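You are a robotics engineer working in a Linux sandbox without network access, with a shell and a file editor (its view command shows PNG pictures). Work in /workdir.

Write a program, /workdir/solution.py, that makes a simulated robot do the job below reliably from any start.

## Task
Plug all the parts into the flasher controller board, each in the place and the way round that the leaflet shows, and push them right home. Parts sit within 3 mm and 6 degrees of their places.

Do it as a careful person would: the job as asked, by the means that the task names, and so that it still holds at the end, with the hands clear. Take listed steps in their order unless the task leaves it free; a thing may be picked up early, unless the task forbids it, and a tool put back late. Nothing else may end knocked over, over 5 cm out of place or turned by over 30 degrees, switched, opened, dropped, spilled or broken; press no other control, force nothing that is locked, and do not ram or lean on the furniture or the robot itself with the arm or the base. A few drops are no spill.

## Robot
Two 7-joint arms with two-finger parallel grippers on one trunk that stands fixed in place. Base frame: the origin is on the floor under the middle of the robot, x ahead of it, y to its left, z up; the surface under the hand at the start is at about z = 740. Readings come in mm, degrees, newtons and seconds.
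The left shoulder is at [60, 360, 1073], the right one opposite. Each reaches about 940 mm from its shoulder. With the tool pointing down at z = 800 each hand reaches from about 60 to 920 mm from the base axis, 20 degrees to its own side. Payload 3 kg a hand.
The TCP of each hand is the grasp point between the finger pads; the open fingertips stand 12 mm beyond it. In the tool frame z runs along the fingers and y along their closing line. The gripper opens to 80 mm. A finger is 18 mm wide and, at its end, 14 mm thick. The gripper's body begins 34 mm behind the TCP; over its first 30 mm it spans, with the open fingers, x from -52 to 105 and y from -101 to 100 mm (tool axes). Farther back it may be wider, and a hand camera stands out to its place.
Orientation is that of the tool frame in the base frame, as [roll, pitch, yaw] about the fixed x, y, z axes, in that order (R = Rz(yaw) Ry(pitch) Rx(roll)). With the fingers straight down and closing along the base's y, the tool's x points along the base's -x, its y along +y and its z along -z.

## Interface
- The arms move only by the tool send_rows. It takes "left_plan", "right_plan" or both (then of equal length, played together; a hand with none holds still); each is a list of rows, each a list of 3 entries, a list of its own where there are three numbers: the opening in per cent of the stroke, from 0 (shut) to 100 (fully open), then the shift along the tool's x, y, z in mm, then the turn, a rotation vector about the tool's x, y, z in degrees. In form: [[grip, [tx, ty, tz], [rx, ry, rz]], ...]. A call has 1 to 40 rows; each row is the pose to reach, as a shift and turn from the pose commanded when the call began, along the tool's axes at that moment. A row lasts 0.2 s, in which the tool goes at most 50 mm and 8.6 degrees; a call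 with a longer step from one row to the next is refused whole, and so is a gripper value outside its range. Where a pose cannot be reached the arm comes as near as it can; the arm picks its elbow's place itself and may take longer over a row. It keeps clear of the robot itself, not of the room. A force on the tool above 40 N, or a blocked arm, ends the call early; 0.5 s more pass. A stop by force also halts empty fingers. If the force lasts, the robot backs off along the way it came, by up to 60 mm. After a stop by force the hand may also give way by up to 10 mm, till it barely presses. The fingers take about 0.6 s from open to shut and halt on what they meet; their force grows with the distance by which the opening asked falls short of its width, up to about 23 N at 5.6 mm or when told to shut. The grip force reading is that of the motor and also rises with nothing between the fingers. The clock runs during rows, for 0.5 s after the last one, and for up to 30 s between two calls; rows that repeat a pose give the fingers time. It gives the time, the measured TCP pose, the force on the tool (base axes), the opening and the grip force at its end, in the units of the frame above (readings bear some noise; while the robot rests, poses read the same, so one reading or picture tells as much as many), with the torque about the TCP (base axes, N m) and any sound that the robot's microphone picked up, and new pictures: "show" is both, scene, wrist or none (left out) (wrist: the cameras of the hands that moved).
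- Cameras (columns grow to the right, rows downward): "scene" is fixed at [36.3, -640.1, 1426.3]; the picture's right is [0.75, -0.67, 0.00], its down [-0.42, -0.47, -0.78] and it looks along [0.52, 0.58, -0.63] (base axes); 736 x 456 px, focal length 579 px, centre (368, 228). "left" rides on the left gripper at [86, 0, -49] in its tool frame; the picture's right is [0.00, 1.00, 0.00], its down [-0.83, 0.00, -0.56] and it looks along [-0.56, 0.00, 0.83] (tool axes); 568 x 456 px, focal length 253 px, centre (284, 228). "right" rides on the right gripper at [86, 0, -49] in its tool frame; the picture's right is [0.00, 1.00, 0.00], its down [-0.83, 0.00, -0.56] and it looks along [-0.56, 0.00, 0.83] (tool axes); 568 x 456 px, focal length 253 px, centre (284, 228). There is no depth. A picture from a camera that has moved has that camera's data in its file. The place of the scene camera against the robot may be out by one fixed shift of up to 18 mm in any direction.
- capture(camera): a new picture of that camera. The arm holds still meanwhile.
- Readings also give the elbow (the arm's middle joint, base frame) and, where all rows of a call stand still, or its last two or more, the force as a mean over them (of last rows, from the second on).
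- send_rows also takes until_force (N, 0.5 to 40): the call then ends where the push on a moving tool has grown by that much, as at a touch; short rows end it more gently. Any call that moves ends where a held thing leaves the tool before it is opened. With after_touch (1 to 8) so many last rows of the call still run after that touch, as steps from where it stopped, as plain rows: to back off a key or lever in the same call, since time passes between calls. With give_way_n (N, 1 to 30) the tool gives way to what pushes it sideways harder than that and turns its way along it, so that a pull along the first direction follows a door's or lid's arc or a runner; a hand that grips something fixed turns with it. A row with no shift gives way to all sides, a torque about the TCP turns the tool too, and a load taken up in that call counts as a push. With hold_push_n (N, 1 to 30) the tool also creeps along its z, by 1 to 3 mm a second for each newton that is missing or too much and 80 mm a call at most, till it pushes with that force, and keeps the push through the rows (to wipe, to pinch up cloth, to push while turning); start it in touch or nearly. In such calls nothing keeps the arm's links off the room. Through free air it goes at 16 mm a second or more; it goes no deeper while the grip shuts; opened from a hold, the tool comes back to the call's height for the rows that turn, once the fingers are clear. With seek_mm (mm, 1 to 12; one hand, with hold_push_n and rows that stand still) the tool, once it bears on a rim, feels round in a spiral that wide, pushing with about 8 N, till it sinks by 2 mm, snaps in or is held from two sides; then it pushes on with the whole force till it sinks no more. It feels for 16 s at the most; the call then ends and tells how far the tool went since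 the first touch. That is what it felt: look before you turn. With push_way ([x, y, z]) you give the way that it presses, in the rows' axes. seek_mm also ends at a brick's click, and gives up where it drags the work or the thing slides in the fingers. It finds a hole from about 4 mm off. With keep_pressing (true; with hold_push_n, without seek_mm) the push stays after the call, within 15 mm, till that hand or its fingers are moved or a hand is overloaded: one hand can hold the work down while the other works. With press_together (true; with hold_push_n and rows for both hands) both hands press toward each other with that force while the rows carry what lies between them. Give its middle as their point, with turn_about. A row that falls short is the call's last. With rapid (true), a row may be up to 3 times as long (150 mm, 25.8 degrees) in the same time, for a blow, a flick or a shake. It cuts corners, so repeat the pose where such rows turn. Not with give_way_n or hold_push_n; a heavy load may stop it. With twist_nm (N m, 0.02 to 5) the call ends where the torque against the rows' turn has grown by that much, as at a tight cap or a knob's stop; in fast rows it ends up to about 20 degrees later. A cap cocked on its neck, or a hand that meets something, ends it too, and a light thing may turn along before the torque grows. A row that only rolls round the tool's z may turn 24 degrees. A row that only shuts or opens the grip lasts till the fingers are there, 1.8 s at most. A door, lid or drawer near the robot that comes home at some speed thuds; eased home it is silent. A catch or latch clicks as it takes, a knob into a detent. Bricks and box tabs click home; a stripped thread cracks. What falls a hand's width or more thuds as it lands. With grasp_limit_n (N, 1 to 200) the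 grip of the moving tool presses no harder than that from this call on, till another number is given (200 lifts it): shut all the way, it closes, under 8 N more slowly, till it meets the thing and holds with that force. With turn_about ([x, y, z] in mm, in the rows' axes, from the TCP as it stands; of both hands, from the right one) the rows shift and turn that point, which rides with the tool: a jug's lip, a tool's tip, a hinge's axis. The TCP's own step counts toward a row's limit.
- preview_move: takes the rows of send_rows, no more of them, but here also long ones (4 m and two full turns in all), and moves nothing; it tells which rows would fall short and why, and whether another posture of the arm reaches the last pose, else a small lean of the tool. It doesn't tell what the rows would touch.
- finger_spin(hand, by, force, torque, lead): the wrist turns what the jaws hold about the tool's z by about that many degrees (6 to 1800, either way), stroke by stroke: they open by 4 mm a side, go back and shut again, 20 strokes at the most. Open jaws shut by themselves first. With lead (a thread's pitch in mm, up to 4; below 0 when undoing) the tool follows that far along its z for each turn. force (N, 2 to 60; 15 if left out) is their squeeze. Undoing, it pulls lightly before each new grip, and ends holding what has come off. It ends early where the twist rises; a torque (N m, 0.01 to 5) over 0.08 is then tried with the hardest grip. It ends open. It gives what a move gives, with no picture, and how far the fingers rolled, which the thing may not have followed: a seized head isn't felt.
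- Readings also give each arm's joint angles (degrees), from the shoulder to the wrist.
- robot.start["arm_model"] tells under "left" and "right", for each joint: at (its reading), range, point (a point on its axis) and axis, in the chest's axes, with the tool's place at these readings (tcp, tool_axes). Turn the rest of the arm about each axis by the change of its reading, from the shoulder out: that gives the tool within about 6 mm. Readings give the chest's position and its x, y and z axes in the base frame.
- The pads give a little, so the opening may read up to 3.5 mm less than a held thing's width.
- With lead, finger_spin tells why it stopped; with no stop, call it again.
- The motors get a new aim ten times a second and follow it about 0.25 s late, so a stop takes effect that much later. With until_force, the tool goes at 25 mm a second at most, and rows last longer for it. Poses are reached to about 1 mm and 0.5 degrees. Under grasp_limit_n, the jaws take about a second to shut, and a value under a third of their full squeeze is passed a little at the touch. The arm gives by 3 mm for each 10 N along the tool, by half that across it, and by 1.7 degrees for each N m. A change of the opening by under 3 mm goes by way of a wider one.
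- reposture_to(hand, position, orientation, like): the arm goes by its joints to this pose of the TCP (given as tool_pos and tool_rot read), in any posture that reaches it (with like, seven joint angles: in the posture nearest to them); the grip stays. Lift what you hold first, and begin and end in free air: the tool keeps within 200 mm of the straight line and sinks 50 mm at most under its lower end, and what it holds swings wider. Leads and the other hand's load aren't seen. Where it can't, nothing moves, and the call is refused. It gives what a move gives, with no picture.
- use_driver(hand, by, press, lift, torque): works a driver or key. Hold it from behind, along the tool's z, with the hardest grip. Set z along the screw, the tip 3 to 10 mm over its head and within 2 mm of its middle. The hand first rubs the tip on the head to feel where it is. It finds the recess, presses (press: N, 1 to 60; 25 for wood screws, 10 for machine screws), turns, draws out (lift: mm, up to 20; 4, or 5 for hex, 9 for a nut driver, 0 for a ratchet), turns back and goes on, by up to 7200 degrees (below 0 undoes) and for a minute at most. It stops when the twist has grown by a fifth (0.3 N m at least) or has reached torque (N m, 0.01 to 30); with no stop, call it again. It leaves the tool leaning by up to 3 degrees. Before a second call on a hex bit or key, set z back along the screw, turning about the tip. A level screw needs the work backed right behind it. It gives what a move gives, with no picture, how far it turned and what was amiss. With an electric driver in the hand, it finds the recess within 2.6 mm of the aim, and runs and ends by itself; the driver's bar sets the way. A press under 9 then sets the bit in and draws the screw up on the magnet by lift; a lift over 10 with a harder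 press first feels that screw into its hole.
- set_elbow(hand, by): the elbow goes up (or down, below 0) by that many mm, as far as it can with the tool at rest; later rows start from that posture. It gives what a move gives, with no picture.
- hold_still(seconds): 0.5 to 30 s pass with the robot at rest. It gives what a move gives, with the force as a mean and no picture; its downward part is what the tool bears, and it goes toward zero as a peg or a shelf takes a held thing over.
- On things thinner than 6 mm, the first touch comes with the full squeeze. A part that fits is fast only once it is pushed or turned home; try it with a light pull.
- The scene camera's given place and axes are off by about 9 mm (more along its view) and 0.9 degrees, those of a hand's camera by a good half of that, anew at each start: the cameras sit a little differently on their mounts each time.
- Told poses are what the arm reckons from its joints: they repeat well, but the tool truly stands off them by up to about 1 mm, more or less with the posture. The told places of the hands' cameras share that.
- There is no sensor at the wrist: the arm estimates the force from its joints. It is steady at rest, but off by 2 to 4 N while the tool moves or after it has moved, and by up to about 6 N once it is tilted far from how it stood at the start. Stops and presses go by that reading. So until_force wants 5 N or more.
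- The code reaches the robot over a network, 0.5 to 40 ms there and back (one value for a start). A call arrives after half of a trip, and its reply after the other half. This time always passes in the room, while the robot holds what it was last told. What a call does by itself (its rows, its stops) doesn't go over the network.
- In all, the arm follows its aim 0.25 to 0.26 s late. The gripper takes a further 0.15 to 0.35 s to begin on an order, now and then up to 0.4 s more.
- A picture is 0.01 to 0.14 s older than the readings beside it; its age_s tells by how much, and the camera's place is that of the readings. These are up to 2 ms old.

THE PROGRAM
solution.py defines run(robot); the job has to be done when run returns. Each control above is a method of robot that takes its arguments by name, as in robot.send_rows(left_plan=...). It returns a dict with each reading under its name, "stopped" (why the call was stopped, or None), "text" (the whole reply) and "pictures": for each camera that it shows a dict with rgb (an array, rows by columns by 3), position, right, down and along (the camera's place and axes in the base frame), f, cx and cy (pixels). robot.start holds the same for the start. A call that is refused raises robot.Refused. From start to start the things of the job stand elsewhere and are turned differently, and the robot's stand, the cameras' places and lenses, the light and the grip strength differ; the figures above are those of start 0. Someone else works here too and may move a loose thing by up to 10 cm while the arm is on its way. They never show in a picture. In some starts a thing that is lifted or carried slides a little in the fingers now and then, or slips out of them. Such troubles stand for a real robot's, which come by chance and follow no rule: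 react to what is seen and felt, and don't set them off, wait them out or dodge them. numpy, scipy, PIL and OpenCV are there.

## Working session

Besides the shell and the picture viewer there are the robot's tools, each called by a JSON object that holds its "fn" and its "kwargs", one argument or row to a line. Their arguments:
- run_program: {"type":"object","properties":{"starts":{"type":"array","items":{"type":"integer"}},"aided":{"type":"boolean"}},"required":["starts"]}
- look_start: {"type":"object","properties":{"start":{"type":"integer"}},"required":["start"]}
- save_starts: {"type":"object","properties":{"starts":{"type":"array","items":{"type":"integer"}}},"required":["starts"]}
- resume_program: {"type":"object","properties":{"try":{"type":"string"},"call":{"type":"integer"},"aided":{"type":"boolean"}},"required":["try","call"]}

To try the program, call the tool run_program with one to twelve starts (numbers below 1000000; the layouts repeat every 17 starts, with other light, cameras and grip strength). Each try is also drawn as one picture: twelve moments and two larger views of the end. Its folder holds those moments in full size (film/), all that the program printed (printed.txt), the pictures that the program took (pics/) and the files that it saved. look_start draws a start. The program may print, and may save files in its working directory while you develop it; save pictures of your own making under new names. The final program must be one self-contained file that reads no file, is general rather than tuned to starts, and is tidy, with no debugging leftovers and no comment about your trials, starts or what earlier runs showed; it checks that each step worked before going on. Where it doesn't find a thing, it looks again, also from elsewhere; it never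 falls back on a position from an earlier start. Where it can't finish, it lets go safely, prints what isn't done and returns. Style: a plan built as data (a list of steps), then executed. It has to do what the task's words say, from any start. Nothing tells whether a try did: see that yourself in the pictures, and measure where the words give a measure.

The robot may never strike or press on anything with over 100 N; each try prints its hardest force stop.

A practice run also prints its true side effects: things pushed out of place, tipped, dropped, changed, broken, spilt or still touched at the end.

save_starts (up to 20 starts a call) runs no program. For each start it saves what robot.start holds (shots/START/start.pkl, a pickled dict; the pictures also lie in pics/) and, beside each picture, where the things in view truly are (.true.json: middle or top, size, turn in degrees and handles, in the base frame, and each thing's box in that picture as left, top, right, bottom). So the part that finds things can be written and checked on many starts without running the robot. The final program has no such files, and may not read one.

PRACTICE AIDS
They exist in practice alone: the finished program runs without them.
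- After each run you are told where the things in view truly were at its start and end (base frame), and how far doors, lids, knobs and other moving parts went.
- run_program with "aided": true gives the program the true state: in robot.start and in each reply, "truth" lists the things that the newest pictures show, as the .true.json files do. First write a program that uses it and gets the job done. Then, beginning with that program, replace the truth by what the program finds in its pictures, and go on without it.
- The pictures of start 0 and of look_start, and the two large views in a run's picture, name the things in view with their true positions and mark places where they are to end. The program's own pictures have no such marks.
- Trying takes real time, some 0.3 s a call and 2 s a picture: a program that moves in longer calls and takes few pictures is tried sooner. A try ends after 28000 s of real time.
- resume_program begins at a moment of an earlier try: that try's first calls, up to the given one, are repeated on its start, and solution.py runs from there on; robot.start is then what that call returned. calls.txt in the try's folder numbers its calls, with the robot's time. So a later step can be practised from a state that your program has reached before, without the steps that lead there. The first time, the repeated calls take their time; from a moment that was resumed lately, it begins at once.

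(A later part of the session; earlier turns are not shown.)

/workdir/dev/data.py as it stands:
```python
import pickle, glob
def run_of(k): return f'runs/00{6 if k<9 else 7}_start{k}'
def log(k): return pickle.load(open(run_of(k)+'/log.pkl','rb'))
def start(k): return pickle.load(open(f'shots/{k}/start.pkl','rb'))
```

```bash
cd /workdir; cat src/b_shapes.py src/c_kit.py
```

```text
# ----------------------------------------------------------------------------------------------
# Shapes
# ----------------------------------------------------------------------------------------------

# Each material's colour where the bench looks (140, 140, 140), and how widely its shade varies.
PALETTE = {
    "bench": (140, 140, 140, 0.12), "black": (42, 40, 38, 0.35), "white": (205, 200, 185, 0.25),
    "metal": (165, 160, 150, 0.45), "grey": (95, 95, 95, 0.3), "pink": (200, 145, 155, 0.3),
    "laminate": (32, 85, 45, 0.3), "green": (68, 135, 62, 0.3), "orange": (200, 100, 35, 0.3),
    "red": (175, 35, 28, 0.3), "yellow": (210, 165, 25, 0.3), "blue": (42, 75, 165, 0.3),
    "navy": (38, 55, 110, 0.3), "teal": (40, 90, 135, 0.3), "brass": (130, 105, 45, 0.45),
    "cream": (205, 190, 155, 0.3), "tape": (200, 172, 62, 0.2), "shadow": (100, 100, 100, 0.2),
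    "unknown": (90, 90, 90, 1.0),
}
MATERIAL = {name: number for number, name in enumerate(PALETTE)}


class Solid:
    """A convex body of one material, its edges rounded by a radius."""

    def __init__(self, corners, material, rounding=0.0):
        self.corners, self.material, self.rounding = np.array(corners, float), material, rounding
        hull = ConvexHull(self.corners)
        planes, face = np.unique(hull.equations.round(5) + 0.0, axis=0, return_inverse=True)
        self.normals, self.offsets = planes[:, :3], -planes[:, 3]
        self.edges = [(*np.intersect1d(hull.simplices[a], hull.simplices[b]), face[a], face[b])
                      for a, others in enumerate(hull.neighbors) for b in others if face[a] < face[b]]
        self.low, self.high = self.corners.min(0), self.corners.max(0)
        self.centre, self.radius = (self.low + self.high) / 2, np.linalg.norm(self.high - self.low) / 2

    def at(self, transform):
        return Solid(apply(transform, self.corners), self.material, self.rounding)


def block(x, y, z, material, rounding=0.0):
    """A box; each extent is a pair of bounds, or a width about 0."""
    spans = [span if np.ndim(span) else (-span / 2, span / 2) for span in (x, y, z)]
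    return Solid(list(itertools.product(*spans)), material, rounding)


def about(middle, width):
    return middle - width / 2, middle + width / 2


def drum(radii, heights, material, sides=24):
    """A round body about z, with a radius for each height."""
    angles = np.linspace(0, 2 * np.pi, sides, endpoint=False)
    return Solid([(radius * math.cos(a), radius * math.sin(a), z)
                  for radius, z in zip(itertools.cycle(radii), heights) for a in angles], material)


def mark(x, y, z, material):
    """A patch of colour, or the mouth of a hole, on a face that looks up."""
    return block(x, y, (z - 0.05, z + 0.05), material)


def blade(width, length, material):
    """A flat contact that hangs from the origin, broad along x, with a tapered end."""
    outline = [(width / 2, 0), (width / 2, 1.5 - length), (width / 2 - 1, -length)]
    return Solid([(side * x, y, z) for x, z in outline for side in (-1, 1) for y in (-0.4, 0.4)], material)


class Model:
    """Solids that belong together, with points spread along their edges."""

    def __init__(self, solids, spacing=1.0):
        self.solids = solids
        self.corners = np.vstack([solid.corners for solid in solids])
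        self.centre = (self.corners.min(0) + self.corners.max(0)) / 2
        self.radius = np.linalg.norm(self.corners - self.centre, axis=1).max()
        self.materials = np.array([MATERIAL[solid.material] for solid in solids] + [-1])
        bulky = [solid for solid in solids if min(solid.high - solid.low) > 0.5]
        self.boxes = Boxes.spanning(*(np.c_[solid.low, solid.high] for solid in bulky))
        rows = []
        for number, solid in enumerate(solids):
            for first, second, face, other in solid.edges:
                start, way = solid.corners[first], solid.corners[second] - solid.corners[first]
                length = np.linalg.norm(way)
                count = min(max(round(length / spacing), 1), 40)
                rows += [(*(start + way * (k + 0.5) / count), *(way / length), *solid.normals[face],
                          *solid.normals[other], min(length / count, spacing), solid.rounding, number)
                         for k in range(count if length > 0.5 else 0)]
        self.edge_points = np.array(rows)

    def cast(self, eyes, rays):
        """For rays of unit length: how far each goes, the solid it meets (or -1) and the normal there."""
        eyes = np.broadcast_to(eyes, rays.shape)
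        depth, met, normal = np.full(len(rays), np.inf), np.full(len(rays), -1), np.zeros(rays.shape)
        ahead = dot(self.centre - eyes, rays)
        close = np.flatnonzero(dot(self.centre - eyes, self.centre - eyes) - ahead ** 2 < self.radius ** 2)
        if not len(close):
            return depth, met, normal
        eyes, rays = eyes[close], rays[close]
        eye_along, eye_square = dot(eyes, rays), dot(eyes, eyes)
        for number, solid in enumerate(self.solids):
            centre = solid.centre
            miss = centre @ centre - 2 * eyes @ centre + eye_square - (rays @ centre - eye_along) ** 2
            some = np.flatnonzero(miss < solid.radius ** 2)
            if not len(some):
                continue
            slope = solid.normals @ rays[some].T + 1e-12
            cut = (solid.offsets[:, None] - solid.normals @ eyes[some].T) / slope
            enter, leave = np.where(slope < 0, cut, -np.inf), np.where(slope > 0, cut, np.inf).min(0)
            near = enter.max(0)
            hit = (near > 0) & (near < leave) & (near < depth[close[some]])
            index = close[some[hit]]
            depth[index], met[index], normal[index] = near[hit], number, solid.normals[enter[:, hit].argmax(0)]
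        return depth, met, normal


@dataclass(eq=False)
class Thing:
    """A model at a pose; doubt is the covariance of a step along the pose's own axes."""
    model: Model
    pose: np.ndarray
    doubt: np.ndarray = None

    @property
    def centre(self):
        return apply(self.pose, self.model.centre)

    @property
    def boxes(self):
        return self.model.boxes.at(self.pose)


def doubt_of(where, sigmas, frame=None):
    """A pose's covariance, from deviations along a frame's axes: the base's, put at the pose, if none."""
    frame = shift(where[:3, 3]) if frame is None else frame
    spread = adjoint(inverse(where) @ frame) * np.asarray(sigmas, float)
    return spread @ spread.T


def cast(things, eye, rays):
    """How far rays go among things, and the material (-1 for none) and normal that they meet."""
    depth, material, normal = np.full(len(rays), np.inf), np.full(len(rays), -1), np.zeros(rays.shape)
    for thing in things:
        rotation = thing.pose[:3, :3]
        reached, met, facing = thing.model.cast((eye - thing.pose[:3, 3]) @ rotation, rays @ rotation)
        nearer = reached < depth
        depth[nearer], material[nearer] = reached[nearer], thing.model.materials[met[nearer]]
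        normal[nearer] = facing[nearer] @ rotation.T
    return depth, material, normal


# ----------------------------------------------------------------------------------------------
# The kit. A part's origin is where it bears on its socket; at home its axes are the board's:
# x to the right, y to the back, z up.
# ----------------------------------------------------------------------------------------------

def plug_model(poles, material):
    width, places = 5.08 * poles + 1.2, 5.08 * (np.arange(poles) - (poles - 1) / 2)
    half = width / 2 - 1.35
    stub = [(side * (x - cut), y - math.copysign(cut, y), z) for side in (-1, 1)
            for x, y in ((half, 3.3), (half, -1.1), (half - 2.2, -3.3)) for z, cut in ((0, 0), (-7.3, 0), (-8, 0.5))]
    screw = drum([1.8], (0, 0.3), "metal", 10).at(turn(X, 90))
    return Model([block(width, 14, (0, 15), material, 0.4), Solid(stub, material)]
                 + [screw.at(shift(x, -7, 9.2)) for x in places]
                 + [mark(about(x, 3.3), (0, 4.4), 15.1, "black") for x in places])


def relay_model():
    return Model([block(23, 15.5, (0, 26), "black", 0.6), mark(about(-8.25, 4), 13.2, 26.1, "white")]
                 + [blade(6.4, 11, "brass").at(shift(x, 0, 0) @ turn(Z, 90)) for x in (-7.5, -1.4)]
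                 + [blade(4.8, 11, "brass").at(shift(6.5, y, 0)) for y in (-4.2, 4.2)])


def card_model():
    return Model([block(40, 1.6, (0, 31.3), "navy"), block(27.6, 1.6, (-8.5, 0), "brass"),
                  block((-12, 8), (-3.9, -0.8), (15.5, 23.5), "black"),
                  block((12, 16.2), (-4, -0.8), (7, 20.5), "metal", 1.0)])


def fuse_model(material):
    return Model([block(18.4, 3.8, (0, 10.5), material, 0.2), block(19, 4.8, (10.5, 12.4), material, 0.3)]
                 + [blade(5.3, 6.9, "metal").at(shift(x, 0, 0)) for x in (-4.6, 4.6)])


def buzzer_model():
    return Model([drum((11.5, 11.5, 10.4), (0, 14.9, 16), "white", 32), drum([2], (16, 16.1), "black", 12)]
                 + [blade(3.4, 8, "metal").at(shift(x, 0, 0) @ turn(Z, 90)) for x in (-6, 6)])


def knob_model():
    return Model([drum([10.9], (0, 2.3), "black"), drum((9.3, 8.3, 7.5), (2.3, 17.2, 18), "black"),
                  drum([6.75], (18, 18.1), "white")])


RELAY_SOCKET = [block(26.3, 19.3, (-12.5, 0), "grey"), mark(about(-16.1, 2.9), 16.4, -12.5, "white")]
COLUMNS = (-90, -48, -6)

# Each socket: where its part's origin belongs on the board, and its solids about that point.
SOCKETS = {
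    "12 V IN": ((88, 44, 9.9), [block(24.7, 12.7, (-9.9, 0), "orange")]),
    "TIMER": ((62, 4, 10.9), [block(40.4, 9.5, (-10.9, 0), "cream")]),
    "BUZZER": ((40, -38, 9.4), [block(23.1, 12.1, (-9.4, 0), "black")]),
    "RATE": ((92, -38, 7.7), [block(13.8, 13.8, (-7.7, 0), "teal"), drum([3], (0, 9), "metal", 12)]),
    **{f"LAMP {k}": ((x, 44, 9.9), [block(19.5, 12.7, (-9.9, 0), "green")]) for k, x in enumerate(COLUMNS, 1)},
    **{f"RELAY {k}": ((x, 2, 12.5), RELAY_SOCKET) for k, x in enumerate(COLUMNS, 1)},
    **{f"FUSE {k}": ((x, -40, 9.9), [block(23.1, 9.1, (-9.9, 0), "black")]) for k, x in enumerate(COLUMNS, 1)},
}

BOARD_HEIGHT = 26.6
BOARD = Model([block(230, 130, (-1.6, 0), "laminate"),
               block(251.3, 159.6, (-BOARD_HEIGHT, -20.3), "metal", 1.0),
               block((-124, -112.5), 124, (-20.3, 1.9), "black"),
               block((112.5, 124), 124, (-20.3, 1.9), "black")]
              + [solid.at(shift(place)) for place, solids in SOCKETS.values() for solid in solids], 2.0)
LEAFLET = Model([Solid([(x, y, z) for x in (-210, 210) for y, z in ((0, 0), (193, 0), (145, 265))], "white")], 10.0)
TAPE = Model([mark(13, 1600, 0.05, "tape")], 20.0)
HOLDER = Model([block(96, 136, (3, 17), "pink"), block(100, 140, (0, 3), "black")], 3.0)
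BENCH = Model([block(4000, 4000, (-30, 0), "bench")], 500.0)


@dataclass(eq=False)
class Kind:
    """A kind of part. turns: the yaws that leave it the same. ups: its axes that may point up at rest."""
    name: str
    model: Model
    colour: str
    turns: tuple
    ups: tuple

    def __post_init__(self):
        self.rests = []
        for up in map(unit, np.array(self.ups, float)):
            axis = unit(np.cross(up, Z)) if abs(up[2]) < 0.999 else X
            tipped = turn(axis, angle_between(up, Z))
            foot = [*apply(tipped, self.model.centre)[:2], apply(tipped, self.model.corners)[:, 2].min()]
            self.rests.append(shift(-np.array(foot)) @ tipped)


ROUND = tuple(range(0, 360, 30))
ANY_FACE = (Z, -Y, Y, X, -X, -Z)
ORANGE_PLUG = Kind("orange plug", plug_model(4, "orange"), "orange", (0,), ANY_FACE)
GREEN_PLUG = Kind("green plug", plug_model(3, "green"), "green", (0,), ANY_FACE)
RELAY = Kind("relay", relay_model(), "black", (0,), ANY_FACE)
CARD = Kind("timer card", card_model(), "navy", (0,), (Z, -Y, (0, 1, 0.12)))
KNOB = Kind("knob", knob_model(), "black", ROUND, (Z, (0, 1, -0.15), -Z))
BUZZER = Kind("buzzer", buzzer_model(), "white", (0, 180), (Z, Y, X, -Z))
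RED_FUSE, YELLOW_FUSE, BLUE_FUSE = (Kind(f"{colour} fuse", fuse_model(colour), colour, (0, 180), ((0, 1, 0.035), X, -Z))
                                    for colour in ("red", "yellow", "blue"))
KINDS = (ORANGE_PLUG, GREEN_PLUG, RELAY, CARD, KNOB, BUZZER, RED_FUSE, YELLOW_FUSE, BLUE_FUSE)
```

```bash
cd /workdir; cat src/d_vision.py src/e_scene.py
```

```text
# ----------------------------------------------------------------------------------------------
# Pictures, and fitting models to them
# ----------------------------------------------------------------------------------------------

def colour_features(rgb):
    """Two axes of hue and saturation, and the logarithm of brightness."""
    red, green, blue = np.moveaxis(np.asarray(rgb, np.float32), -1, 0)
    level = (red + green + blue) / 3 + 20
    return np.stack([(red - green) / level, (red + green - 2 * blue) / (1.73 * level), np.log(level)], -1)


def colour_classes():
    """Each material's mean features, and a matrix that turns an offset from them into deviations."""
    means = colour_features([colour[:3] for colour in PALETTE.values()])
    scales = []
    for (name, (*_, shade)), mean in zip(PALETTE.items(), means):
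        saturation, hue = math.hypot(*mean[:2]), bearing(mean)
        least = {"bench": 0.025, "shadow": 0.035, "black": 0.07, "unknown": 0.5}.get(name, 0.04)
        sigmas = least + 0.13 * saturation, least + 0.04 * saturation, shade
        scales.append(rotation_by(Z * hue) / sigmas)
    return means, np.array(scales, np.float32)


CLASS_MEANS, CLASS_SCALES = colour_classes()


def likelihoods(features):
    """How likely features are for each material, along a new last axis."""
    flat = features.reshape(-1, 3)
    result = np.empty((len(flat), len(PALETTE)), np.float32)
    for number, (mean, scale) in enumerate(zip(CLASS_MEANS, CLASS_SCALES)):
        offset = (flat - mean) @ scale
        result[:, number] = np.linalg.det(scale) / (1 + np.einsum("ij,ij->i", offset, offset) / 7) ** 5
    return result.reshape(*features.shape[:-1], len(PALETTE))


def hand_shape(opening):
    """What the hand hides from its own camera, in the tool's axes and a little too large."""
    half = opening / 2 - 1
    solids = [block(66, 210, (-130, -33), "unknown")]
    for side in (-1, 1):
        tip = itertools.product((-10.5, 10.5), (side * half, side * (half + 17)), (-9, 13.5))
        root = [(x, side * (half + out), z) for x in (-12.5, 12.5)
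                for out, z in ((4, -7), (18, -3), (31, -22), (31, -34), (4, -34))]
        solids += [Solid(list(tip), "unknown"), Solid(root, "unknown")]
    return Model(solids, 100.0)


def pads(opening):
    """The dark finger pads, in the tool's axes."""
    outline = [(side * x, z) for side in (-1, 1) for x, z in ((9, -5.8), (9, 7), (7.6, 10), (4.6, 11.5))]
    return Model([Solid([(x, side * (opening / 2 + y), z) for x, z in outline for y in (0.4, 9.1)], "black")
                  for side in (-1, 1)])


class Picture:
    """A picture from a hand's camera. The camera has a mount (its pose on the tool) and a tint."""

    def __init__(self, shot, camera, tool, opening):
        self.raw, self.camera, self.tool = shot["rgb"], camera, tool
        self.focal, self.middle = shot["f"], np.array([shot["cx"], shot["cy"]]) - 0.5
        self.size = np.array(self.raw.shape[1::-1])
        self.opening, self.hand = opening, [Thing(hand_shape(opening), tool)]
        coarse = np.stack(np.meshgrid(*(np.arange(0, side + 4, 4) for side in self.size)), -1)
        hidden = cast(self.hand, self.eye, self.rays(coarse.reshape(-1, 2)))[1] >= 0
        self.clear = (~hidden).reshape(coarse.shape[:2]).astype(np.float32)
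        self.colours = self.raw.astype(np.float32) / camera.tint
        self.colours *= 140 / self.bench_level()[..., None]
        self.features = colour_features(cv2.GaussianBlur(self.colours, (0, 0), 0.5))

    @property
    def pose(self):
        return self.tool @ self.camera.mount

    @property
    def eye(self):
        return self.pose[:3, 3]

    def taken_from(self, tool):
        """The same picture with the tool put at another pose, for things that ride with the tool."""
        moved = copy.copy(self)
        moved.tool, moved.hand = tool, [Thing(part.model, tool) for part in self.hand]
        return moved

    def bench_level(self):
        """How bright the bench is, or would be, around each pixel."""
        small = cv2.resize(self.colours, None, fx=0.25, fy=0.25, interpolation=cv2.INTER_AREA)
        features, level = colour_features(small), small.mean(2)
        plain = (np.hypot(features[..., 0], features[..., 1]) < 0.035) & (level > 55)
        on_board = cv2.morphologyEx(np.uint8(features[..., 0] < -0.25), cv2.MORPH_CLOSE, np.ones((19, 19)))
        plain &= (self.clear[:len(level), :level.shape[1]] > 0) & (on_board == 0)
        usual = np.median(level[plain]) if plain.sum() > 50 else 140.0
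        weight = (plain & (level > 0.5 * usual) & (level < 1.5 * usual)).astype(np.float32)
        weight = cv2.erode(weight, np.ones((2, 2)))
        local = (cv2.GaussianBlur(level * weight, (0, 0), 6) + 0.05 * usual) / (
            cv2.GaussianBlur(weight, (0, 0), 6) + 0.05)
        return cv2.resize(local.astype(np.float32), tuple(self.size))

    def project(self, points):
        local = apply(inverse(self.pose), points)
        return self.middle + self.focal * local[..., :2] / np.maximum(local[..., 2:], 1)

    def rays(self, pixels):
        flat = (np.asarray(pixels, float) - self.middle) / self.focal
        return unit(np.concatenate([flat, np.ones_like(flat[..., :1])], -1)) @ self.pose[:3, :3].T

    def on_level(self, pixels, height):
        """Where the rays of pixels come down to a height."""
        rays = self.rays(pixels)
        return self.eye + rays * (height - self.eye[2]) / np.minimum(rays[..., 2:], -1e-3)

    def inside(self, pixels, margin=0):
        return np.all((pixels >= margin) & (pixels <= self.size - 1 - margin), axis=-1)

    def scale(self, point):
        """Pixels to a mm at a point."""
        return self.focal / max(apply(inverse(self.pose), point)[2], 1)

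    def obliquity(self, point):
        """How much a ball at a point is drawn out in the picture."""
        return 1 / max(unit(point - self.eye) @ self.pose[:3, 2], 0.5)

    def coarse_shares(self):
        return self.shares(np.stack(np.meshgrid(*(np.arange(0.5, side, 2) for side in self.size)), -1))

    def shares(self, pixels):
        """How the belief about each pixel is shared among the materials."""
        likely = likelihoods(sample(self.features, pixels))
        return likely / likely.sum(-1, keepdims=True)


def sample(image, pixels):
    """An image's values between its pixels, for an array of places."""
    flat = np.asarray(pixels, np.float32).reshape(-1, 2)
    padded = np.pad(flat, ((0, 256 - len(flat) % 256), (0, 0))).reshape(-1, 256, 2)
    values = cv2.remap(image, padded, None, cv2.INTER_LINEAR, borderMode=cv2.BORDER_REPLICATE)
    return values.reshape(-1, *image.shape[2:])[:len(flat)].reshape(*np.shape(pixels)[:-1], *image.shape[2:])


@dataclass
class Edges:
    """Points on the edges that a model shows in a picture, and the way across each in the picture."""
    points: np.ndarray
    pixels: np.ndarray
    across: np.ndarray
    weight: np.ndarray
    inner: np.ndarray
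    outer: np.ndarray


def visible_edges(picture, thing, others):
    table = thing.model.edge_points
    eye = apply(inverse(thing.pose), picture.eye)
    sight = unit(table[:, :3] - eye)
    first, second = dot(table[:, 6:9], sight) < 0, dot(table[:, 9:12], sight) < 0
    crease = first & second & (dot(table[:, 6:9], table[:, 9:12]) < 0.6)
    keep = ((first != second) | crease) & picture.inside(picture.project(apply(thing.pose, table[:, :3])), 6)
    table, sight, crease = table[keep], sight[keep], crease[keep]
    along, corner = table[:, 3:6], table[:, 6:9] + table[:, 9:12]
    outward = unit(np.cross(along, sight))
    outward *= np.where(dot(outward, corner) < 0, -1, 1)[:, None]
    points = table[:, :3] + table[:, 13:14] * (np.where(crease[:, None], unit(corner), outward) - corner)
    world, ahead, aside = (apply(thing.pose, points + way) for way in (0, 0.1 * along, 0.1 * outward))
    pixels = picture.project(world)
    tangent = picture.project(ahead) - pixels
    across = unit(tangent)[:, ::-1] * (1, -1)
    across *= np.sign(dot(across, picture.project(aside) - pixels))[:, None]

    rays = picture.rays(np.concatenate([pixels - 1.6 * across, pixels + 1.6 * across]))
    depth, material, normal = cast([*others, *picture.hand, thing], picture.eye, rays)
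    own_depth, met, _ = thing.model.cast(eye, rays[:len(pixels)] @ thing.pose[:3, :3])
    (inner_depth, outer_depth), (inner, outer) = depth.reshape(2, -1), material.reshape(2, -1)
    reach = np.linalg.norm(world - picture.eye, axis=1)
    slack = 1 + 4 * reach / picture.focal
    differ = (inner != outer) | (dot(*normal.reshape(2, -1, 3)) < 0.6)
    good = ((met == table[:, 14]) & (inner_depth > own_depth - 0.01) & (outer_depth > reach - slack) & differ
            & (outer != MATERIAL["unknown"]))
    weight = np.minimum(table[:, 12] * np.linalg.norm(tangent, axis=1) / 0.25, 1)
    weight *= np.where(inner == outer, 0.35, 1)
    return Edges(*(values[good] for values in (points, pixels, across, weight, inner, outer)))


def find_edges(picture, edges, reach):
    """How far across each edge the picture shows it, in pixels, and how clearly (0 to 1)."""
    steps = np.arange(-reach - 2, reach + 2.1, 0.5)
    line = edges.pixels[:, None] + steps[:, None] * edges.across[:, None]
    side = edges.across[:, None, ::-1] * (1, -1)
    profile = sum(sample(picture.colours, line + k * side) for k in (-0.8, 0, 0.8)) / 3
    slope = np.linalg.norm(profile[:, 5:-1] - profile[:, 1:-5], axis=2)
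    level = (profile[:, 5:-1] + profile[:, 1:-5]).mean(2)[:, 1:-1] / 2
    before, here, after = slope[:, :-2], slope[:, 1:-1], slope[:, 2:]
    rows = np.arange(len(line))
    likely = likelihoods(colour_features(profile))
    share = np.sqrt(likely[rows, :, edges.inner] / likely.max(2))
    proper = share[:, :-8] * np.where((edges.inner == edges.outer)[:, None], 1, 1 - 0.6 * share[:, 8:])
    contrast = here / (here + 10 + 0.15 * level) * (0.3 + 0.7 * proper)
    merit = np.where((here > before) & (here >= after), contrast, 0) * np.exp(-0.7 * (steps[4:-4] / reach) ** 2)
    best = rows, merit.argmax(1)
    bend = np.minimum(before[best] - 2 * here[best] + after[best], -1e-6)
    fraction = np.clip((before[best] - after[best]) / (2 * bend), -0.5, 0.5)
    return steps[4:-4][best[1]] + 0.5 * fraction, np.where(merit[best] > 0, contrast[best], 0)


def edge_slopes(picture, where, edges):
    """By how many pixels each edge moves across for a step of the model."""
    to_camera = inverse(picture.pose) @ where
    local = apply(to_camera, edges.points)
    pull = np.c_[edges.across, -dot(edges.across, local[:, :2]) / local[:, 2]] * picture.focal / local[:, 2:]
    pull = pull @ to_camera[:3, :3]
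    return np.c_[pull, np.radians(np.cross(edges.points, pull))]


def fit(guess, pictures, others, reaches=(5, 3, 2, 1.5)):
    """The thing, moved within its doubt to where its edges lie on those of the pictures."""
    thing, known = guess, np.linalg.inv(guess.doubt)
    for reach in reaches:
        slopes, offsets, weights = [np.zeros((0, 6))], [[]], [[]]
        for picture in pictures:
            edges = visible_edges(picture, thing, others)
            if len(edges.points):
                offset, clarity = find_edges(picture, edges, reach)
                slopes.append(edge_slopes(picture, thing.pose, edges))
                offsets.append(offset)
                weights.append(edges.weight * clarity * 3)
        slopes, offsets, weights = np.vstack(slopes), np.concatenate(offsets), np.concatenate(weights)
        pull_back, step = known @ step_between(guess.pose, thing.pose), np.zeros(6)
        for width in reach * np.array([1, 0.6, 0.4, 0.3, 0.3]):
            weighted = slopes.T * (weights / (1 + ((offsets - slopes @ step) / width) ** 2))
            doubt = np.linalg.inv(weighted @ slopes + known)
            step = doubt @ (weighted @ offsets - pull_back)
        thing = Thing(guess.model, nudged(thing.pose, step), doubt)
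    return thing


def edge_support(thing, pictures, others):
    """How clearly the pictures show the thing's edges where they should be (0 to 1)."""
    found, total = 0.0, 3.0
    for picture in pictures:
        edges = visible_edges(picture, thing, others)
        if len(edges.points):
            offset, clarity = find_edges(picture, edges, 1.5)
            found += edges.weight @ (clarity * np.exp(-0.5 * (offset / 0.7) ** 2))
            total += edges.weight.sum()
    return found / total


# ----------------------------------------------------------------------------------------------
# Finding the big things, and calibrating the cameras on the board
# ----------------------------------------------------------------------------------------------

BENCH_ABOUT = 740.0
MAP_STEP = 3.0
MAP_GRID = np.stack(np.meshgrid(np.arange(150, 1150, MAP_STEP), np.arange(-750, 750, MAP_STEP)), -1)


def seen_at(picture, points):
    """The pixels of points, and which of them the picture shows past its own hand."""
    pixels = picture.project(points)
    return pixels, picture.inside(pixels) & (sample(picture.clear, pixels / 4) > 0.99)


def map_of(pictures, materials, height):
    """From above: how surely each place at a height shows these materials (-1 to 1; 0 if unseen)."""
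    points = np.dstack([MAP_GRID, np.full(MAP_GRID.shape[:2], height)])
    total, count = np.zeros((2, *MAP_GRID.shape[:2]), np.float32)
    for picture in pictures:
        pixels, seen = seen_at(picture, points)
        total[seen] += 2 * picture.shares(pixels[seen])[:, [MATERIAL[name] for name in materials]].sum(1) - 1
        count += seen
    return total / np.maximum(count, 1)


def best_place(shown, model, materials, window, yaws):
    """How well (-1 to 1), and where at best, a window about a model's origin matches a map."""
    span = int(math.hypot(*window) / MAP_STEP)
    steps = np.arange(-span, span + 1) * MAP_STEP
    grid = np.stack(np.meshgrid(steps, steps, [1000.0]), -1).reshape(-1, 3)
    met = model.cast(grid, np.tile(-Z, (len(grid), 1)))[1]
    within = np.all(np.abs(grid[:, :2]) <= window, axis=1)
    marked = np.isin(model.materials[met], [MATERIAL[name] for name in materials])
    wanted, unwanted = within & marked, within & ~marked
    pattern = np.float32(wanted / wanted.sum() - unwanted / unwanted.sum()).reshape(len(steps), -1) / 2
    best = (-1.0, None)
    for yaw in yaws:
        kernel = cv2.warpAffine(pattern, cv2.getRotationMatrix2D((span, span), -float(yaw), 1), pattern.shape)
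        _, score, _, (column, row) = cv2.minMaxLoc(cv2.filter2D(shown, -1, kernel, borderType=cv2.BORDER_CONSTANT))
        if score > best[0]:
            best = (score, shift(*MAP_GRID[row, column], 0) @ turn(Z, yaw))
    return best


def find_board(picture, yaws=range(0, 360, 4)):
    """The board as one picture shows it, or None."""
    height, greens = BENCH_ABOUT + BOARD_HEIGHT, ("laminate", "green")
    score, flat = best_place(map_of([picture], greens, height + 4), BOARD, greens, (128, 76), yaws)
    if score < 0.25:
        return None
    start, around = shift(0, 0, height) @ flat, [Thing(BENCH, shift(0, 0, height - 60))]
    guess = Thing(BOARD, start, doubt_of(start, (10, 10, 15, 1, 1, 4)))
    board = fit(guess, [picture], around, (12, 9, 7, 5, 4, 3, 2, 1.5))
    return board if edge_support(board, [picture], around) > 0.25 else None


def tint_of(picture, board):
    """The camera's colour cast, from the bare bench before and behind the board."""
    points = [(x, side * y, -BOARD_HEIGHT) for x in range(-150, 150, 6) for y in range(100, 150, 6)
              for side in (-1, 1)]
    pixels, seen = seen_at(picture, apply(board.pose, points))
    colours = sample(cv2.blur(picture.raw, (5, 5)), pixels[seen]) + 1.0
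    return np.median(colours / colours.mean(1, keepdims=True), axis=0).astype(np.float32)


TOOL_DOUBT = np.array([0.4, 0.4, 0.4, 0.06, 0.06, 0.06])


def centre_on_pads(camera, pictures):
    """Shifts a camera's mount so that the open fingers lie where its pictures show them."""
    riding = [picture.taken_from(np.eye(4)) for picture in pictures if picture.camera is camera]
    for picture in riding:
        picture.hand = []
    guess = Thing(pads(riding[0].opening), np.eye(4), doubt_of(np.eye(4), (3, 3, 3, 0.01, 0.01, 0.01)))
    found = fit(guess, riding, [], (9, 6, 4, 2, 1.5))
    if edge_support(found, riding, []) > 0.25:
        camera.mount = shift(-found.pose[:3, 3]) @ camera.mount
        camera.pad_point = apply(inverse(camera.mount), np.zeros(3))


def calibrate(sightings):
    """Sets the cameras' mounts so that their sightings of the board agree, and gives the board's pose.

    A sighting is a picture, the board's pose in that camera's axes, and the doubt of that pose.
    """
    cameras = list({picture.camera: None for picture, *_ in sightings})
    mounts, first = [camera.mount for camera in cameras], sightings[0][0].pose @ sightings[0][1]
    scales = [np.linalg.inv(np.linalg.cholesky(4 * doubt + doubt_of(first, TOOL_DOUBT, picture.tool)))
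              for picture, _, doubt in sightings]

    def settle(steps):
        for camera, mount, step in zip(cameras, mounts, steps.reshape(-1, 6)[1:]):
            camera.mount = nudged(mount, step)
        return nudged(first, steps[:6])

    def misfit(steps):
        board = settle(steps)
        errors = [scale @ step_between(picture.pose @ local, board)
                  for (picture, local, _), scale in zip(sightings, scales)]
        errors += [step_between(camera.told, camera.mount) / (10, 10, 10, 2, 2, 2) for camera in cameras]
        errors += [apply(camera.mount, camera.pad_point) / 0.1 for camera in cameras if camera.pad_point is not None]
        return np.concatenate([*errors, board[2, :2] / 0.0005, [(board[2, 3] - BENCH_ABOUT - BOARD_HEIGHT) / 2]])

    return settle(least_squares(misfit, np.zeros(6 + 6 * len(cameras)), loss="soft_l1", f_scale=2).x)


ON_BENCH = np.array([8, 8, 0.3, 0.1, 0.1, 4])


def find_fittings(pictures, board, bench):
    """The parts holders, the leaflet and the tape, as far as the pictures show them."""
    level, found = bench.pose[2, 3], []
    facing = bearing(board.pose[:3, 0])

    for model, materials, height, window, yaws, count in (
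            (HOLDER, ["pink"], 17, (60, 80), np.arange(0, 180, 4), 2),
            (LEAFLET, ["white", "cream", "metal"], 0, (240, 30), facing + np.arange(-30, 31, 1.5), 1),
            (TAPE, ["tape", "yellow"], 0, (16, 200), facing + np.arange(-10, 11), 1)):
        shown = map_of(pictures, materials, level + height)
        for _ in range(count):
            score, flat = best_place(shown, model, materials, window, yaws)
            if score > 0.35:
                start = shift(0, 0, level) @ flat
                guess = Thing(model, start, doubt_of(start, ON_BENCH))
                found.append(fit(guess, pictures, [bench, board, *found], (7, 4, 2)))
                shown[np.linalg.norm(MAP_GRID - flat[:2, 3], axis=2) < 85] = -1
    return found
```

```bash
cd /workdir; cat src/f_parts.py; cat dev/vt.py; cat dev/t6.py; cat dev/build.sh
```

```text
# ----------------------------------------------------------------------------------------------
# Finding parts
# ----------------------------------------------------------------------------------------------

@dataclass(eq=False)
class Part(Thing):
    kind: Kind = None
    merit: float = 0.0


def height_under(things, places):
    """The height of the topmost surface at each place, and its material."""
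    depth, material = np.full(len(places), np.inf), np.full(len(places), -1)
    eyes = np.c_[np.asarray(places)[:, :2], np.full(len(places), 2000.0)]
    for thing in things:
        back = inverse(thing.pose)
        reached, met, _ = thing.model.cast(apply(back, eyes), np.tile(-back[:3, 2], (len(eyes), 1)))
        nearer = reached < depth
        depth[nearer], material[nearer] = reached[nearer], thing.model.materials[met[nearer]]
    return 2000 - depth, material


def gains(picture, pixels, others):
    """For each pixel and material, how much better (-1 to 1) it explains the pixel than the other things do.

    Also gives how far each pixel's ray is free; that is 0 where the picture shows nothing.
    """
    depth, expected, _ = cast([*others, *picture.hand], picture.eye, picture.rays(pixels))
    likely = likelihoods(sample(picture.features, pixels))
    usual = likely[np.arange(len(pixels)), expected]
    usual += np.where(expected == MATERIAL["bench"], 0.3 * likely[:, MATERIAL["shadow"]], 0)
    floor = likely[:, MATERIAL["unknown"], None]
    hidden = (expected == MATERIAL["unknown"]) | ~picture.inside(pixels)
    return (likely - usual[:, None]) / (likely + usual[:, None] + floor), np.where(hidden, 0, depth)


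def window_about(picture, point, radius, cells):
    steps = np.linspace(-1, 1, cells) * radius * picture.scale(point) * picture.obliquity(point)
    return picture.project(point) + np.stack(np.meshgrid(steps, steps), -1)


def agreement(part, pictures, others):
    """How well (up to 1) the part explains its pixels, less for its colour spilling over its outline."""
    score, area = 0.0, 60.0
    for picture in pictures:
        pixels = window_about(picture, part.centre, part.model.radius + 5, 44).reshape(-1, 2)
        gain, free = gains(picture, pixels, others)
        depth, material, _ = cast([part], picture.eye, picture.rays(pixels))
        shown, covered = depth < free + 1, np.uint8(material >= 0).reshape(44, 44)
        rim = (cv2.dilate(covered, np.ones((9, 9))) > cv2.dilate(covered, np.ones((3, 3)))).ravel() & (free > 0)
        score += gain[shown, material[shown]].sum() - gain[rim, MATERIAL[part.kind.colour]].clip(0).sum()
        area += shown.sum()
    return score / area


def resting_poses(kind, picture, pixel, others):
    """The poses in which a part could rest with its middle on a pixel's ray, each with its doubt."""
    level, around = others[0].pose[2, 3], np.array([(0, 0, 0), (7, 0, 0), (-7, 0, 0), (0, 7, 0), (0, -7, 0)])
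    result = []
    for rest in kind.rests:
        upright, rise = rest[2, 2] > 0.99, apply(rest, kind.model.centre)[2]
        span = 360 // len(kind.turns) if abs(rest[2, 2]) > 0.99 else 360
        for support, tolerance in ((0, 1), (6.2, 1), (17, 1), (BOARD_HEIGHT, 1), (BOARD_HEIGHT + 11, 4)):
            sunk = rest[2, 3] if upright and support > 10 and support != BOARD_HEIGHT else 0
            place = picture.on_level(pixel, level + support - sunk + rise) - rise * Z
            if np.abs(height_under(others, place + around)[0] - level - support).min() < tolerance:
                doubt = (4, 4, 0.7, 1.5, 1.5, 12) if support < 20 else (4, 4, 4, 12, 12, 12)
                result += [(shift(place) @ turn(Z, yaw) @ rest, doubt) for yaw in range(0, span, 15)]
    return result


def likely_poses(kind, picture, pixel, others, count):
    """The few resting poses that best explain the picture about a pixel, as parts."""
    poses = resting_poses(kind, picture, pixel, others)
    if not poses:
        return []
    cells, slack = 26, 5
    middle = apply(poses[0][0], kind.model.centre)
    wide = window_about(picture, middle, kind.model.radius * (cells + 2 * slack) / cells, cells + 2 * slack)
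    gain, free = gains(picture, wide.reshape(-1, 2), others)
    gain[free < np.linalg.norm(middle - picture.eye) - 15] = 0
    rays = picture.rays(wide[slack:-slack, slack:-slack].reshape(-1, 2))
    backs = np.array([inverse(where) for where, _ in poses])
    eyes = np.repeat(backs[:, :3, :3] @ picture.eye + backs[:, :3, 3], len(rays), axis=0)
    met = kind.model.cast(eyes, (rays @ backs[:, :3, :3].transpose(0, 2, 1)).reshape(-1, 3))[1]
    drawn = kind.model.materials[met].reshape(len(poses), -1)
    scores = 0
    for material in np.unique(kind.model.materials[:-1]):
        shifted = np.lib.stride_tricks.sliding_window_view(gain[:, material].reshape(wide.shape[:2]), (cells, cells))
        scores = scores + np.float32(drawn == material) @ shifted.reshape(-1, cells * cells).T
    chosen = []
    for number in np.argsort(-scores.max(1)):
        where, sigmas = poses[number]
        if all(min(np.linalg.norm(step_between(where @ turn(Z, yaw), part.pose)[3:]) for yaw in kind.turns) > 35
               or abs(where[2, 3] - part.pose[2, 3]) > 4 for part in chosen):
            row, column = divmod(scores[number].argmax(), 2 * slack + 1)
            centre = apply(where, kind.model.centre)
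            moved = picture.on_level(pixel + wide[row, column] - wide[slack, slack], centre[2])
            where = shift(moved - centre) @ where
            chosen.append(Part(kind.model, where, doubt_of(where, sigmas, shift(moved)), kind))
            if len(chosen) == count:
                break
    return chosen


def best_views(point, pictures, others, count=4):
    """The pictures that show a point unhidden and largest."""
    rated = []
    for picture in pictures:
        pixels, seen = seen_at(picture, point + np.array([(0, 0, 0), (9, 0, 0), (-9, 0, 0), (0, 9, 0), (0, -9, 0)]))
        free = cast(others, picture.eye, picture.rays(pixels))[0] > np.linalg.norm(point - picture.eye) - 15
        if (seen & free).sum() >= 3:
            rated.append(((seen & free).mean() ** 2 / np.linalg.norm(point - picture.eye), picture))
    return [picture for _, picture in sorted(rated, key=lambda pair: -pair[0])[:count]]


def fitted(part, pictures, others):
    """The part fitted to pictures and rated."""
    reach = np.clip(3 * max(picture.scale(part.centre) for picture in pictures), 3, 7)
    found = fit(part, pictures, others, (reach, 0.6 * reach, 2, 1.5))
    part = Part(part.model, found.pose, found.doubt, part.kind)
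    part.merit = (agreement(part, pictures, others) + 1.5 * edge_support(part, pictures, others)) / 2
    return part


def patches(picture, colour, others):
    """The middles of part-sized patches of a colour that the other things don't account for."""
    pixels = np.stack(np.meshgrid(*(np.arange(0.5, side, 2) for side in picture.size)), -1)
    number, marked = MATERIAL[colour], np.zeros(pixels.shape[:2], np.uint8)
    possible = picture.coarse_shares[..., number] > 0.2
    gain, free = gains(picture, pixels[possible], others)
    marked[possible] = (gain[:, number] > 0.5) & (free > 0) & (free < 600)
    marked = cv2.morphologyEx(cv2.morphologyEx(marked, cv2.MORPH_OPEN, np.ones((2, 2)), anchor=(0, 0)),
                              cv2.MORPH_CLOSE, np.ones((3, 3)))
    _, _, stats, middles = cv2.connectedComponentsWithStats(marked)
    result = []
    for (*_, width, height, area), middle in zip(stats[1:], 2 * middles[1:] + 2.5):
        place = picture.on_level(middle, others[0].pose[2, 3] + 15)
        to_mm = 2 / picture.scale(place)
        if 50 < area * to_mm ** 2 < 2500 and max(width, height) * to_mm < 90:
            result.append((middle, place))
    return result


def find_parts(kinds, pictures, others, wanted):
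    """Parts of these kinds, best first, at places that wanted(place) accepts; others[0] is the bench."""
    found, tried = [], []
    for picture, colour in itertools.product(pictures, dict.fromkeys(kind.colour for kind in kinds)):
        for pixel, place in patches(picture, colour, others + found):
            if not wanted(place) or sum(name == colour and np.linalg.norm(place - old) < 12 for name, old in tried) > 1:
                continue
            tried.append((colour, place))
            rivals, around = [], others + found
            for kind in (kind for kind in KINDS if kind.colour == colour):
                for guess in likely_poses(kind, picture, pixel, around, 4):
                    views = best_views(guess.centre, pictures, around, 3)
                    if views and agreement(guess, views, around) > 0:
                        rivals.append(fitted(guess, views, around))
            best = max(rivals, key=lambda part: part.merit, default=None)
            if best and best.merit > 0.45:
                found.append(best)
    return sorted((part for part in found if part.kind in kinds), key=lambda part: -part.merit)
import sys, os, pickle, time, subprocess
os.environ["OMP_NUM_THREADS"]=os.environ["OPENBLAS_NUM_THREADS"]="1"
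os.chdir('/workdir'); subprocess.run(['dev/build.sh']); sys.path[:0]=['tmp','dev']
import sol
from sol import *
from data import *
np.set_printoptions(suppress=True,precision=2,linewidth=170)
def told(p): return pose(np.array([p['right'],p['down'],p['along']]).T,p['position'])
def ortho(T):
    T=T.copy(); T[:3,:3]=Rotation.from_matrix(T[:3,:3]).as_matrix(); return T
NOM=pose(np.array([[0,1,0],[-math.cos(math.radians(34.2)),0,-math.sin(math.radians(34.2))],[-math.sin(math.radians(34.2)),0,math.cos(math.radians(34.2))]]).T,(86,0,-49))
class Cam:
    def __init__(s,tint=(1,1,1)): s.mount=NOM.copy(); s.told=NOM.copy(); s.pad_point=None; s.tint=np.array(tint,np.float32)
def mkpic(e,cam):
    return Picture(e['pic'],cam,ortho(told(e['pic']))@inverse(NOM),e['state'][e['cam']+'_width'])
def overlay(pic,things,others=(),sc=3,crop=None,found=False,raw=True):
    im=np.ascontiguousarray(pic.raw[...,::-1]) if raw else np.clip(pic.colours[...,::-1],0,255).astype(np.uint8)
    if crop is None: crop=(0,0,*pic.size)
    elif isinstance(crop,(int,float)):
        c=pic.project(things[0].centre).astype(int); crop=(c[0]-crop,c[1]-crop,c[0]+crop,c[1]+crop)
    x0,y0,x1,y1=map(int,crop)
    im=cv2.warpAffine(im,np.float32([[sc,0,(0.5-x0)*sc-0.5],[0,sc,(0.5-y0)*sc-0.5]]),(int((x1-x0)*sc),int((y1-y0)*sc)),flags=cv2.INTER_CUBIC)
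    for t in things:
        e=visible_edges(pic,t,[o for o in list(others)+list(things) if o is not t and not (o.model is t.model and distance(o.pose,t.pose)<8)])
        if not len(e.points): continue
        for p in e.pixels: cv2.circle(im,tuple(np.int32(((p-(x0,y0)+.5)*sc-.5)*8)),6,(255,0,255),-1,cv2.LINE_AA,3)
        if found:
            o,c=find_edges(pic,e,2)
            for p,cc in zip(e.pixels+o[:,None]*e.across,c):
                if cc>.1: cv2.circle(im,tuple(np.int32(((p-(x0,y0)+.5)*sc-.5)*8)),4,(255,255,0),-1,cv2.LINE_AA,3)
    return np.ascontiguousarray(im[::-1,::-1])
def sheet(ims,cols,out='tmp/a.png',labels=None):
    H=max(i.shape[0] for i in ims);W=max(i.shape[1] for i in ims)
    ims=[cv2.copyMakeBorder(i,0,H-i.shape[0],0,W-i.shape[1],0) for i in ims]
    for i,l in zip(ims,labels or []): cv2.putText(i,str(l),(3,13),0,0.45,(0,255,255),1)
    while len(ims)%cols: ims.append(ims[0]*0)
    cv2.imwrite(out,np.vstack([np.hstack(ims[i:i+cols]) for i in range(0,len(ims),cols)]))
TABLE=Thing(BENCH,shift(0,0,740))
SHOW=np.array([c[:3] for c in PALETTE.values()],np.uint8); SHOW[MATERIAL['unknown']]=(255,0,255); SHOW[MATERIAL['metal']]=(0,255,255); SHOW[MATERIAL['grey']]=(90,60,120)
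def labels(p):
    l=likelihoods(p.features).argmax(2); im=SHOW[l][...,::-1].copy(); im[cv2.resize(p.clear,None,fx=4,fy=4)[:456,:568]<.5]//=3
    return np.ascontiguousarray(im[::-1,::-1])
NAME={'orange terminal plug':'orange plug','green terminal plug':'green plug','black knob':'knob'}
def load(k):
    C=pickle.load(open('tmp/cal.pkl','rb'))[k]; L=log(k); cams={}
    for h in('left','right'): cams[h]=Cam(C[0][h][1]); cams[h].mount=C[0][h][0]
    P=[mkpic(e,cams[e['cam']]) for e in L]; board=Thing(BOARD,C[1]); bench=Thing(BENCH,shift(0,0,C[1][2,3]-BOARD_HEIGHT))
    T={}
    for e in L:
        for t in e['truth']: T[(t['name'],tuple(t['centre']))]=dict(t,name=NAME.get(t['name'],t['name']))
    return P,bench,board,list(T.values())
def compare(parts,T):
    names={k.name for k in KINDS}; out=[]; used=set()
    for t in T:
        if t['name'] not in names: continue
        c=[p for p in parts if p.kind.name==t['name'] and np.linalg.norm(p.centre-t['centre'])<12]
        if not c: out.append((t,None,None,None,None)); continue
        p=c[0]; used.add(id(p)); per=360/len(p.kind.turns)
        dy=0 if p.kind in(KNOB,BUZZER) else (bearing(p.pose[:3,0])-t['yaw']+per/2)%per-per/2
        out.append((t,p,p.centre-t['centre'],dy,angle_between(p.pose[:3,2],Z)-t['tilt']))
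    return out,[p for p in parts if id(p) not in used]
KIND={k.name:k for k in KINDS}
def from_truth(t):
    k=KIND[NAME.get(t['name'],t['name'])]; out=[]
    for rest in k.rests:
        if abs(angle_between(rest[:3,2],Z)-t['tilt'])>20: continue
        if abs(rest[2,0])>.9: opts=[turn(Z,a)@rest for a in range(0,360,20)]
        else: opts=[turn(Z,t['yaw']-bearing(rest[:3,0])+a)@rest for a in k.turns[:2]]
        if abs(2*apply(rest,k.model.centre)[2]-np.ptp(t['foot_top_z']))>1.6 and 'fuse' not in k.name and t['tilt']>20: continue
        for w in opts:
            c=apply(w,k.model.centre); w=shift(*(np.array(t['centre'])-c)[:2],max(t['foot_top_z'][0],740)+.1)@w
            out.append(Part(k.model,w,doubt_of(w,(2,2,.7,1.5,1.5,3),shift(t['centre'])),k))
    return out
def best_truth(t,P,others):
    c=[]
    for g in from_truth(t):
        V=best_views(g.centre,P,others,8)
        if V: c.append((fitted(g,V,others),V))
    return max(c,key=lambda a:a[0].merit) if c else (None,None)
def closeups():
    P,bench,board,T=load(0); cams={'left':P[0].camera,'right':P[1].camera}
    L4=pickle.load(open('runs/004_start0/log.pkl','rb')); L5=pickle.load(open('runs/005_start0/log.pkl','rb'))
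    return [mkpic(e,cams[e['cam']]) if e['cam']!='scene' else None for e in L4],[mkpic(e,cams[e['cam']]) for e in L5],L5,bench,board,T
from vt import *
def job(k):
    t0=time.time(); P,bench,board,T=load(k); P=P[2:]; fit_=find_fittings(P,board,bench); t1=time.time(); others=[bench,board]+fit_
    parts=find_parts(KINDS,P,others,lambda p:np.all(abs(apply(inverse(board.pose),p)[:2])<(420,270)))
    txt=f'{k} t {t1-t0:.0f} {time.time()-t1:.0f} '
    for f in fit_:
        nm={id(HOLDER):'parts holder',id(LEAFLET):'leaflet',id(TAPE):'tape'}[id(f.model)]; c=[t for t in T if t['name']==nm]
        if c: t=min(c,key=lambda t:np.linalg.norm(t['centre']-f.centre)); txt+=f"{nm[:1]}{(f.centre-t['centre'])[:2].round(0)}{wrap(2*(bearing(f.pose[:3,0])-t['yaw']))/2:.0f} "
        else: txt+=nm+' '
    out,false=compare(parts,T); txt+=f' min merit {min(p.merit for _,p,*_ in out if p):.2f}'
    for t,p,d,dy,dt in out:
        if p is None: txt+=f"\n   MISS {t['name']} {t['centre']} tilt {t['tilt']}"
        elif abs(d).max()>2.5 or abs(dy)>8 or abs(dt)>8: txt+=f"\n   bad {t['name']} {t['centre']} {d} yaw {dy:.0f} tilt {dt:.0f} m {p.merit:.2f}"
    for p in false: txt+=f"\n   FALSE {p.kind.name} {p.centre.round(0)} m {p.merit:.2f}"
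    pickle.dump(([(f.model is HOLDER,f.model is LEAFLET,f.pose) for f in fit_],[(p.kind.name,p.pose,p.merit,d,dy,dt) for t,p,d,dy,dt in out if p]),open(f'tmp/found{k}.pkl','wb'))
    return txt
if __name__=='__main__':
    from multiprocessing import Pool
    cv2.setNumThreads(1)
    with Pool(2) as pool:
        for txt in pool.imap(job,[int(a) for a in sys.argv[1:]] or range(17)): print(txt,flush=True)
#!/bin/bash
cd /workdir && cat src/*.py > tmp/sol.py && if [ "$1" = install ]; then cat tmp/sol.py $2 > solution.py; fi
```

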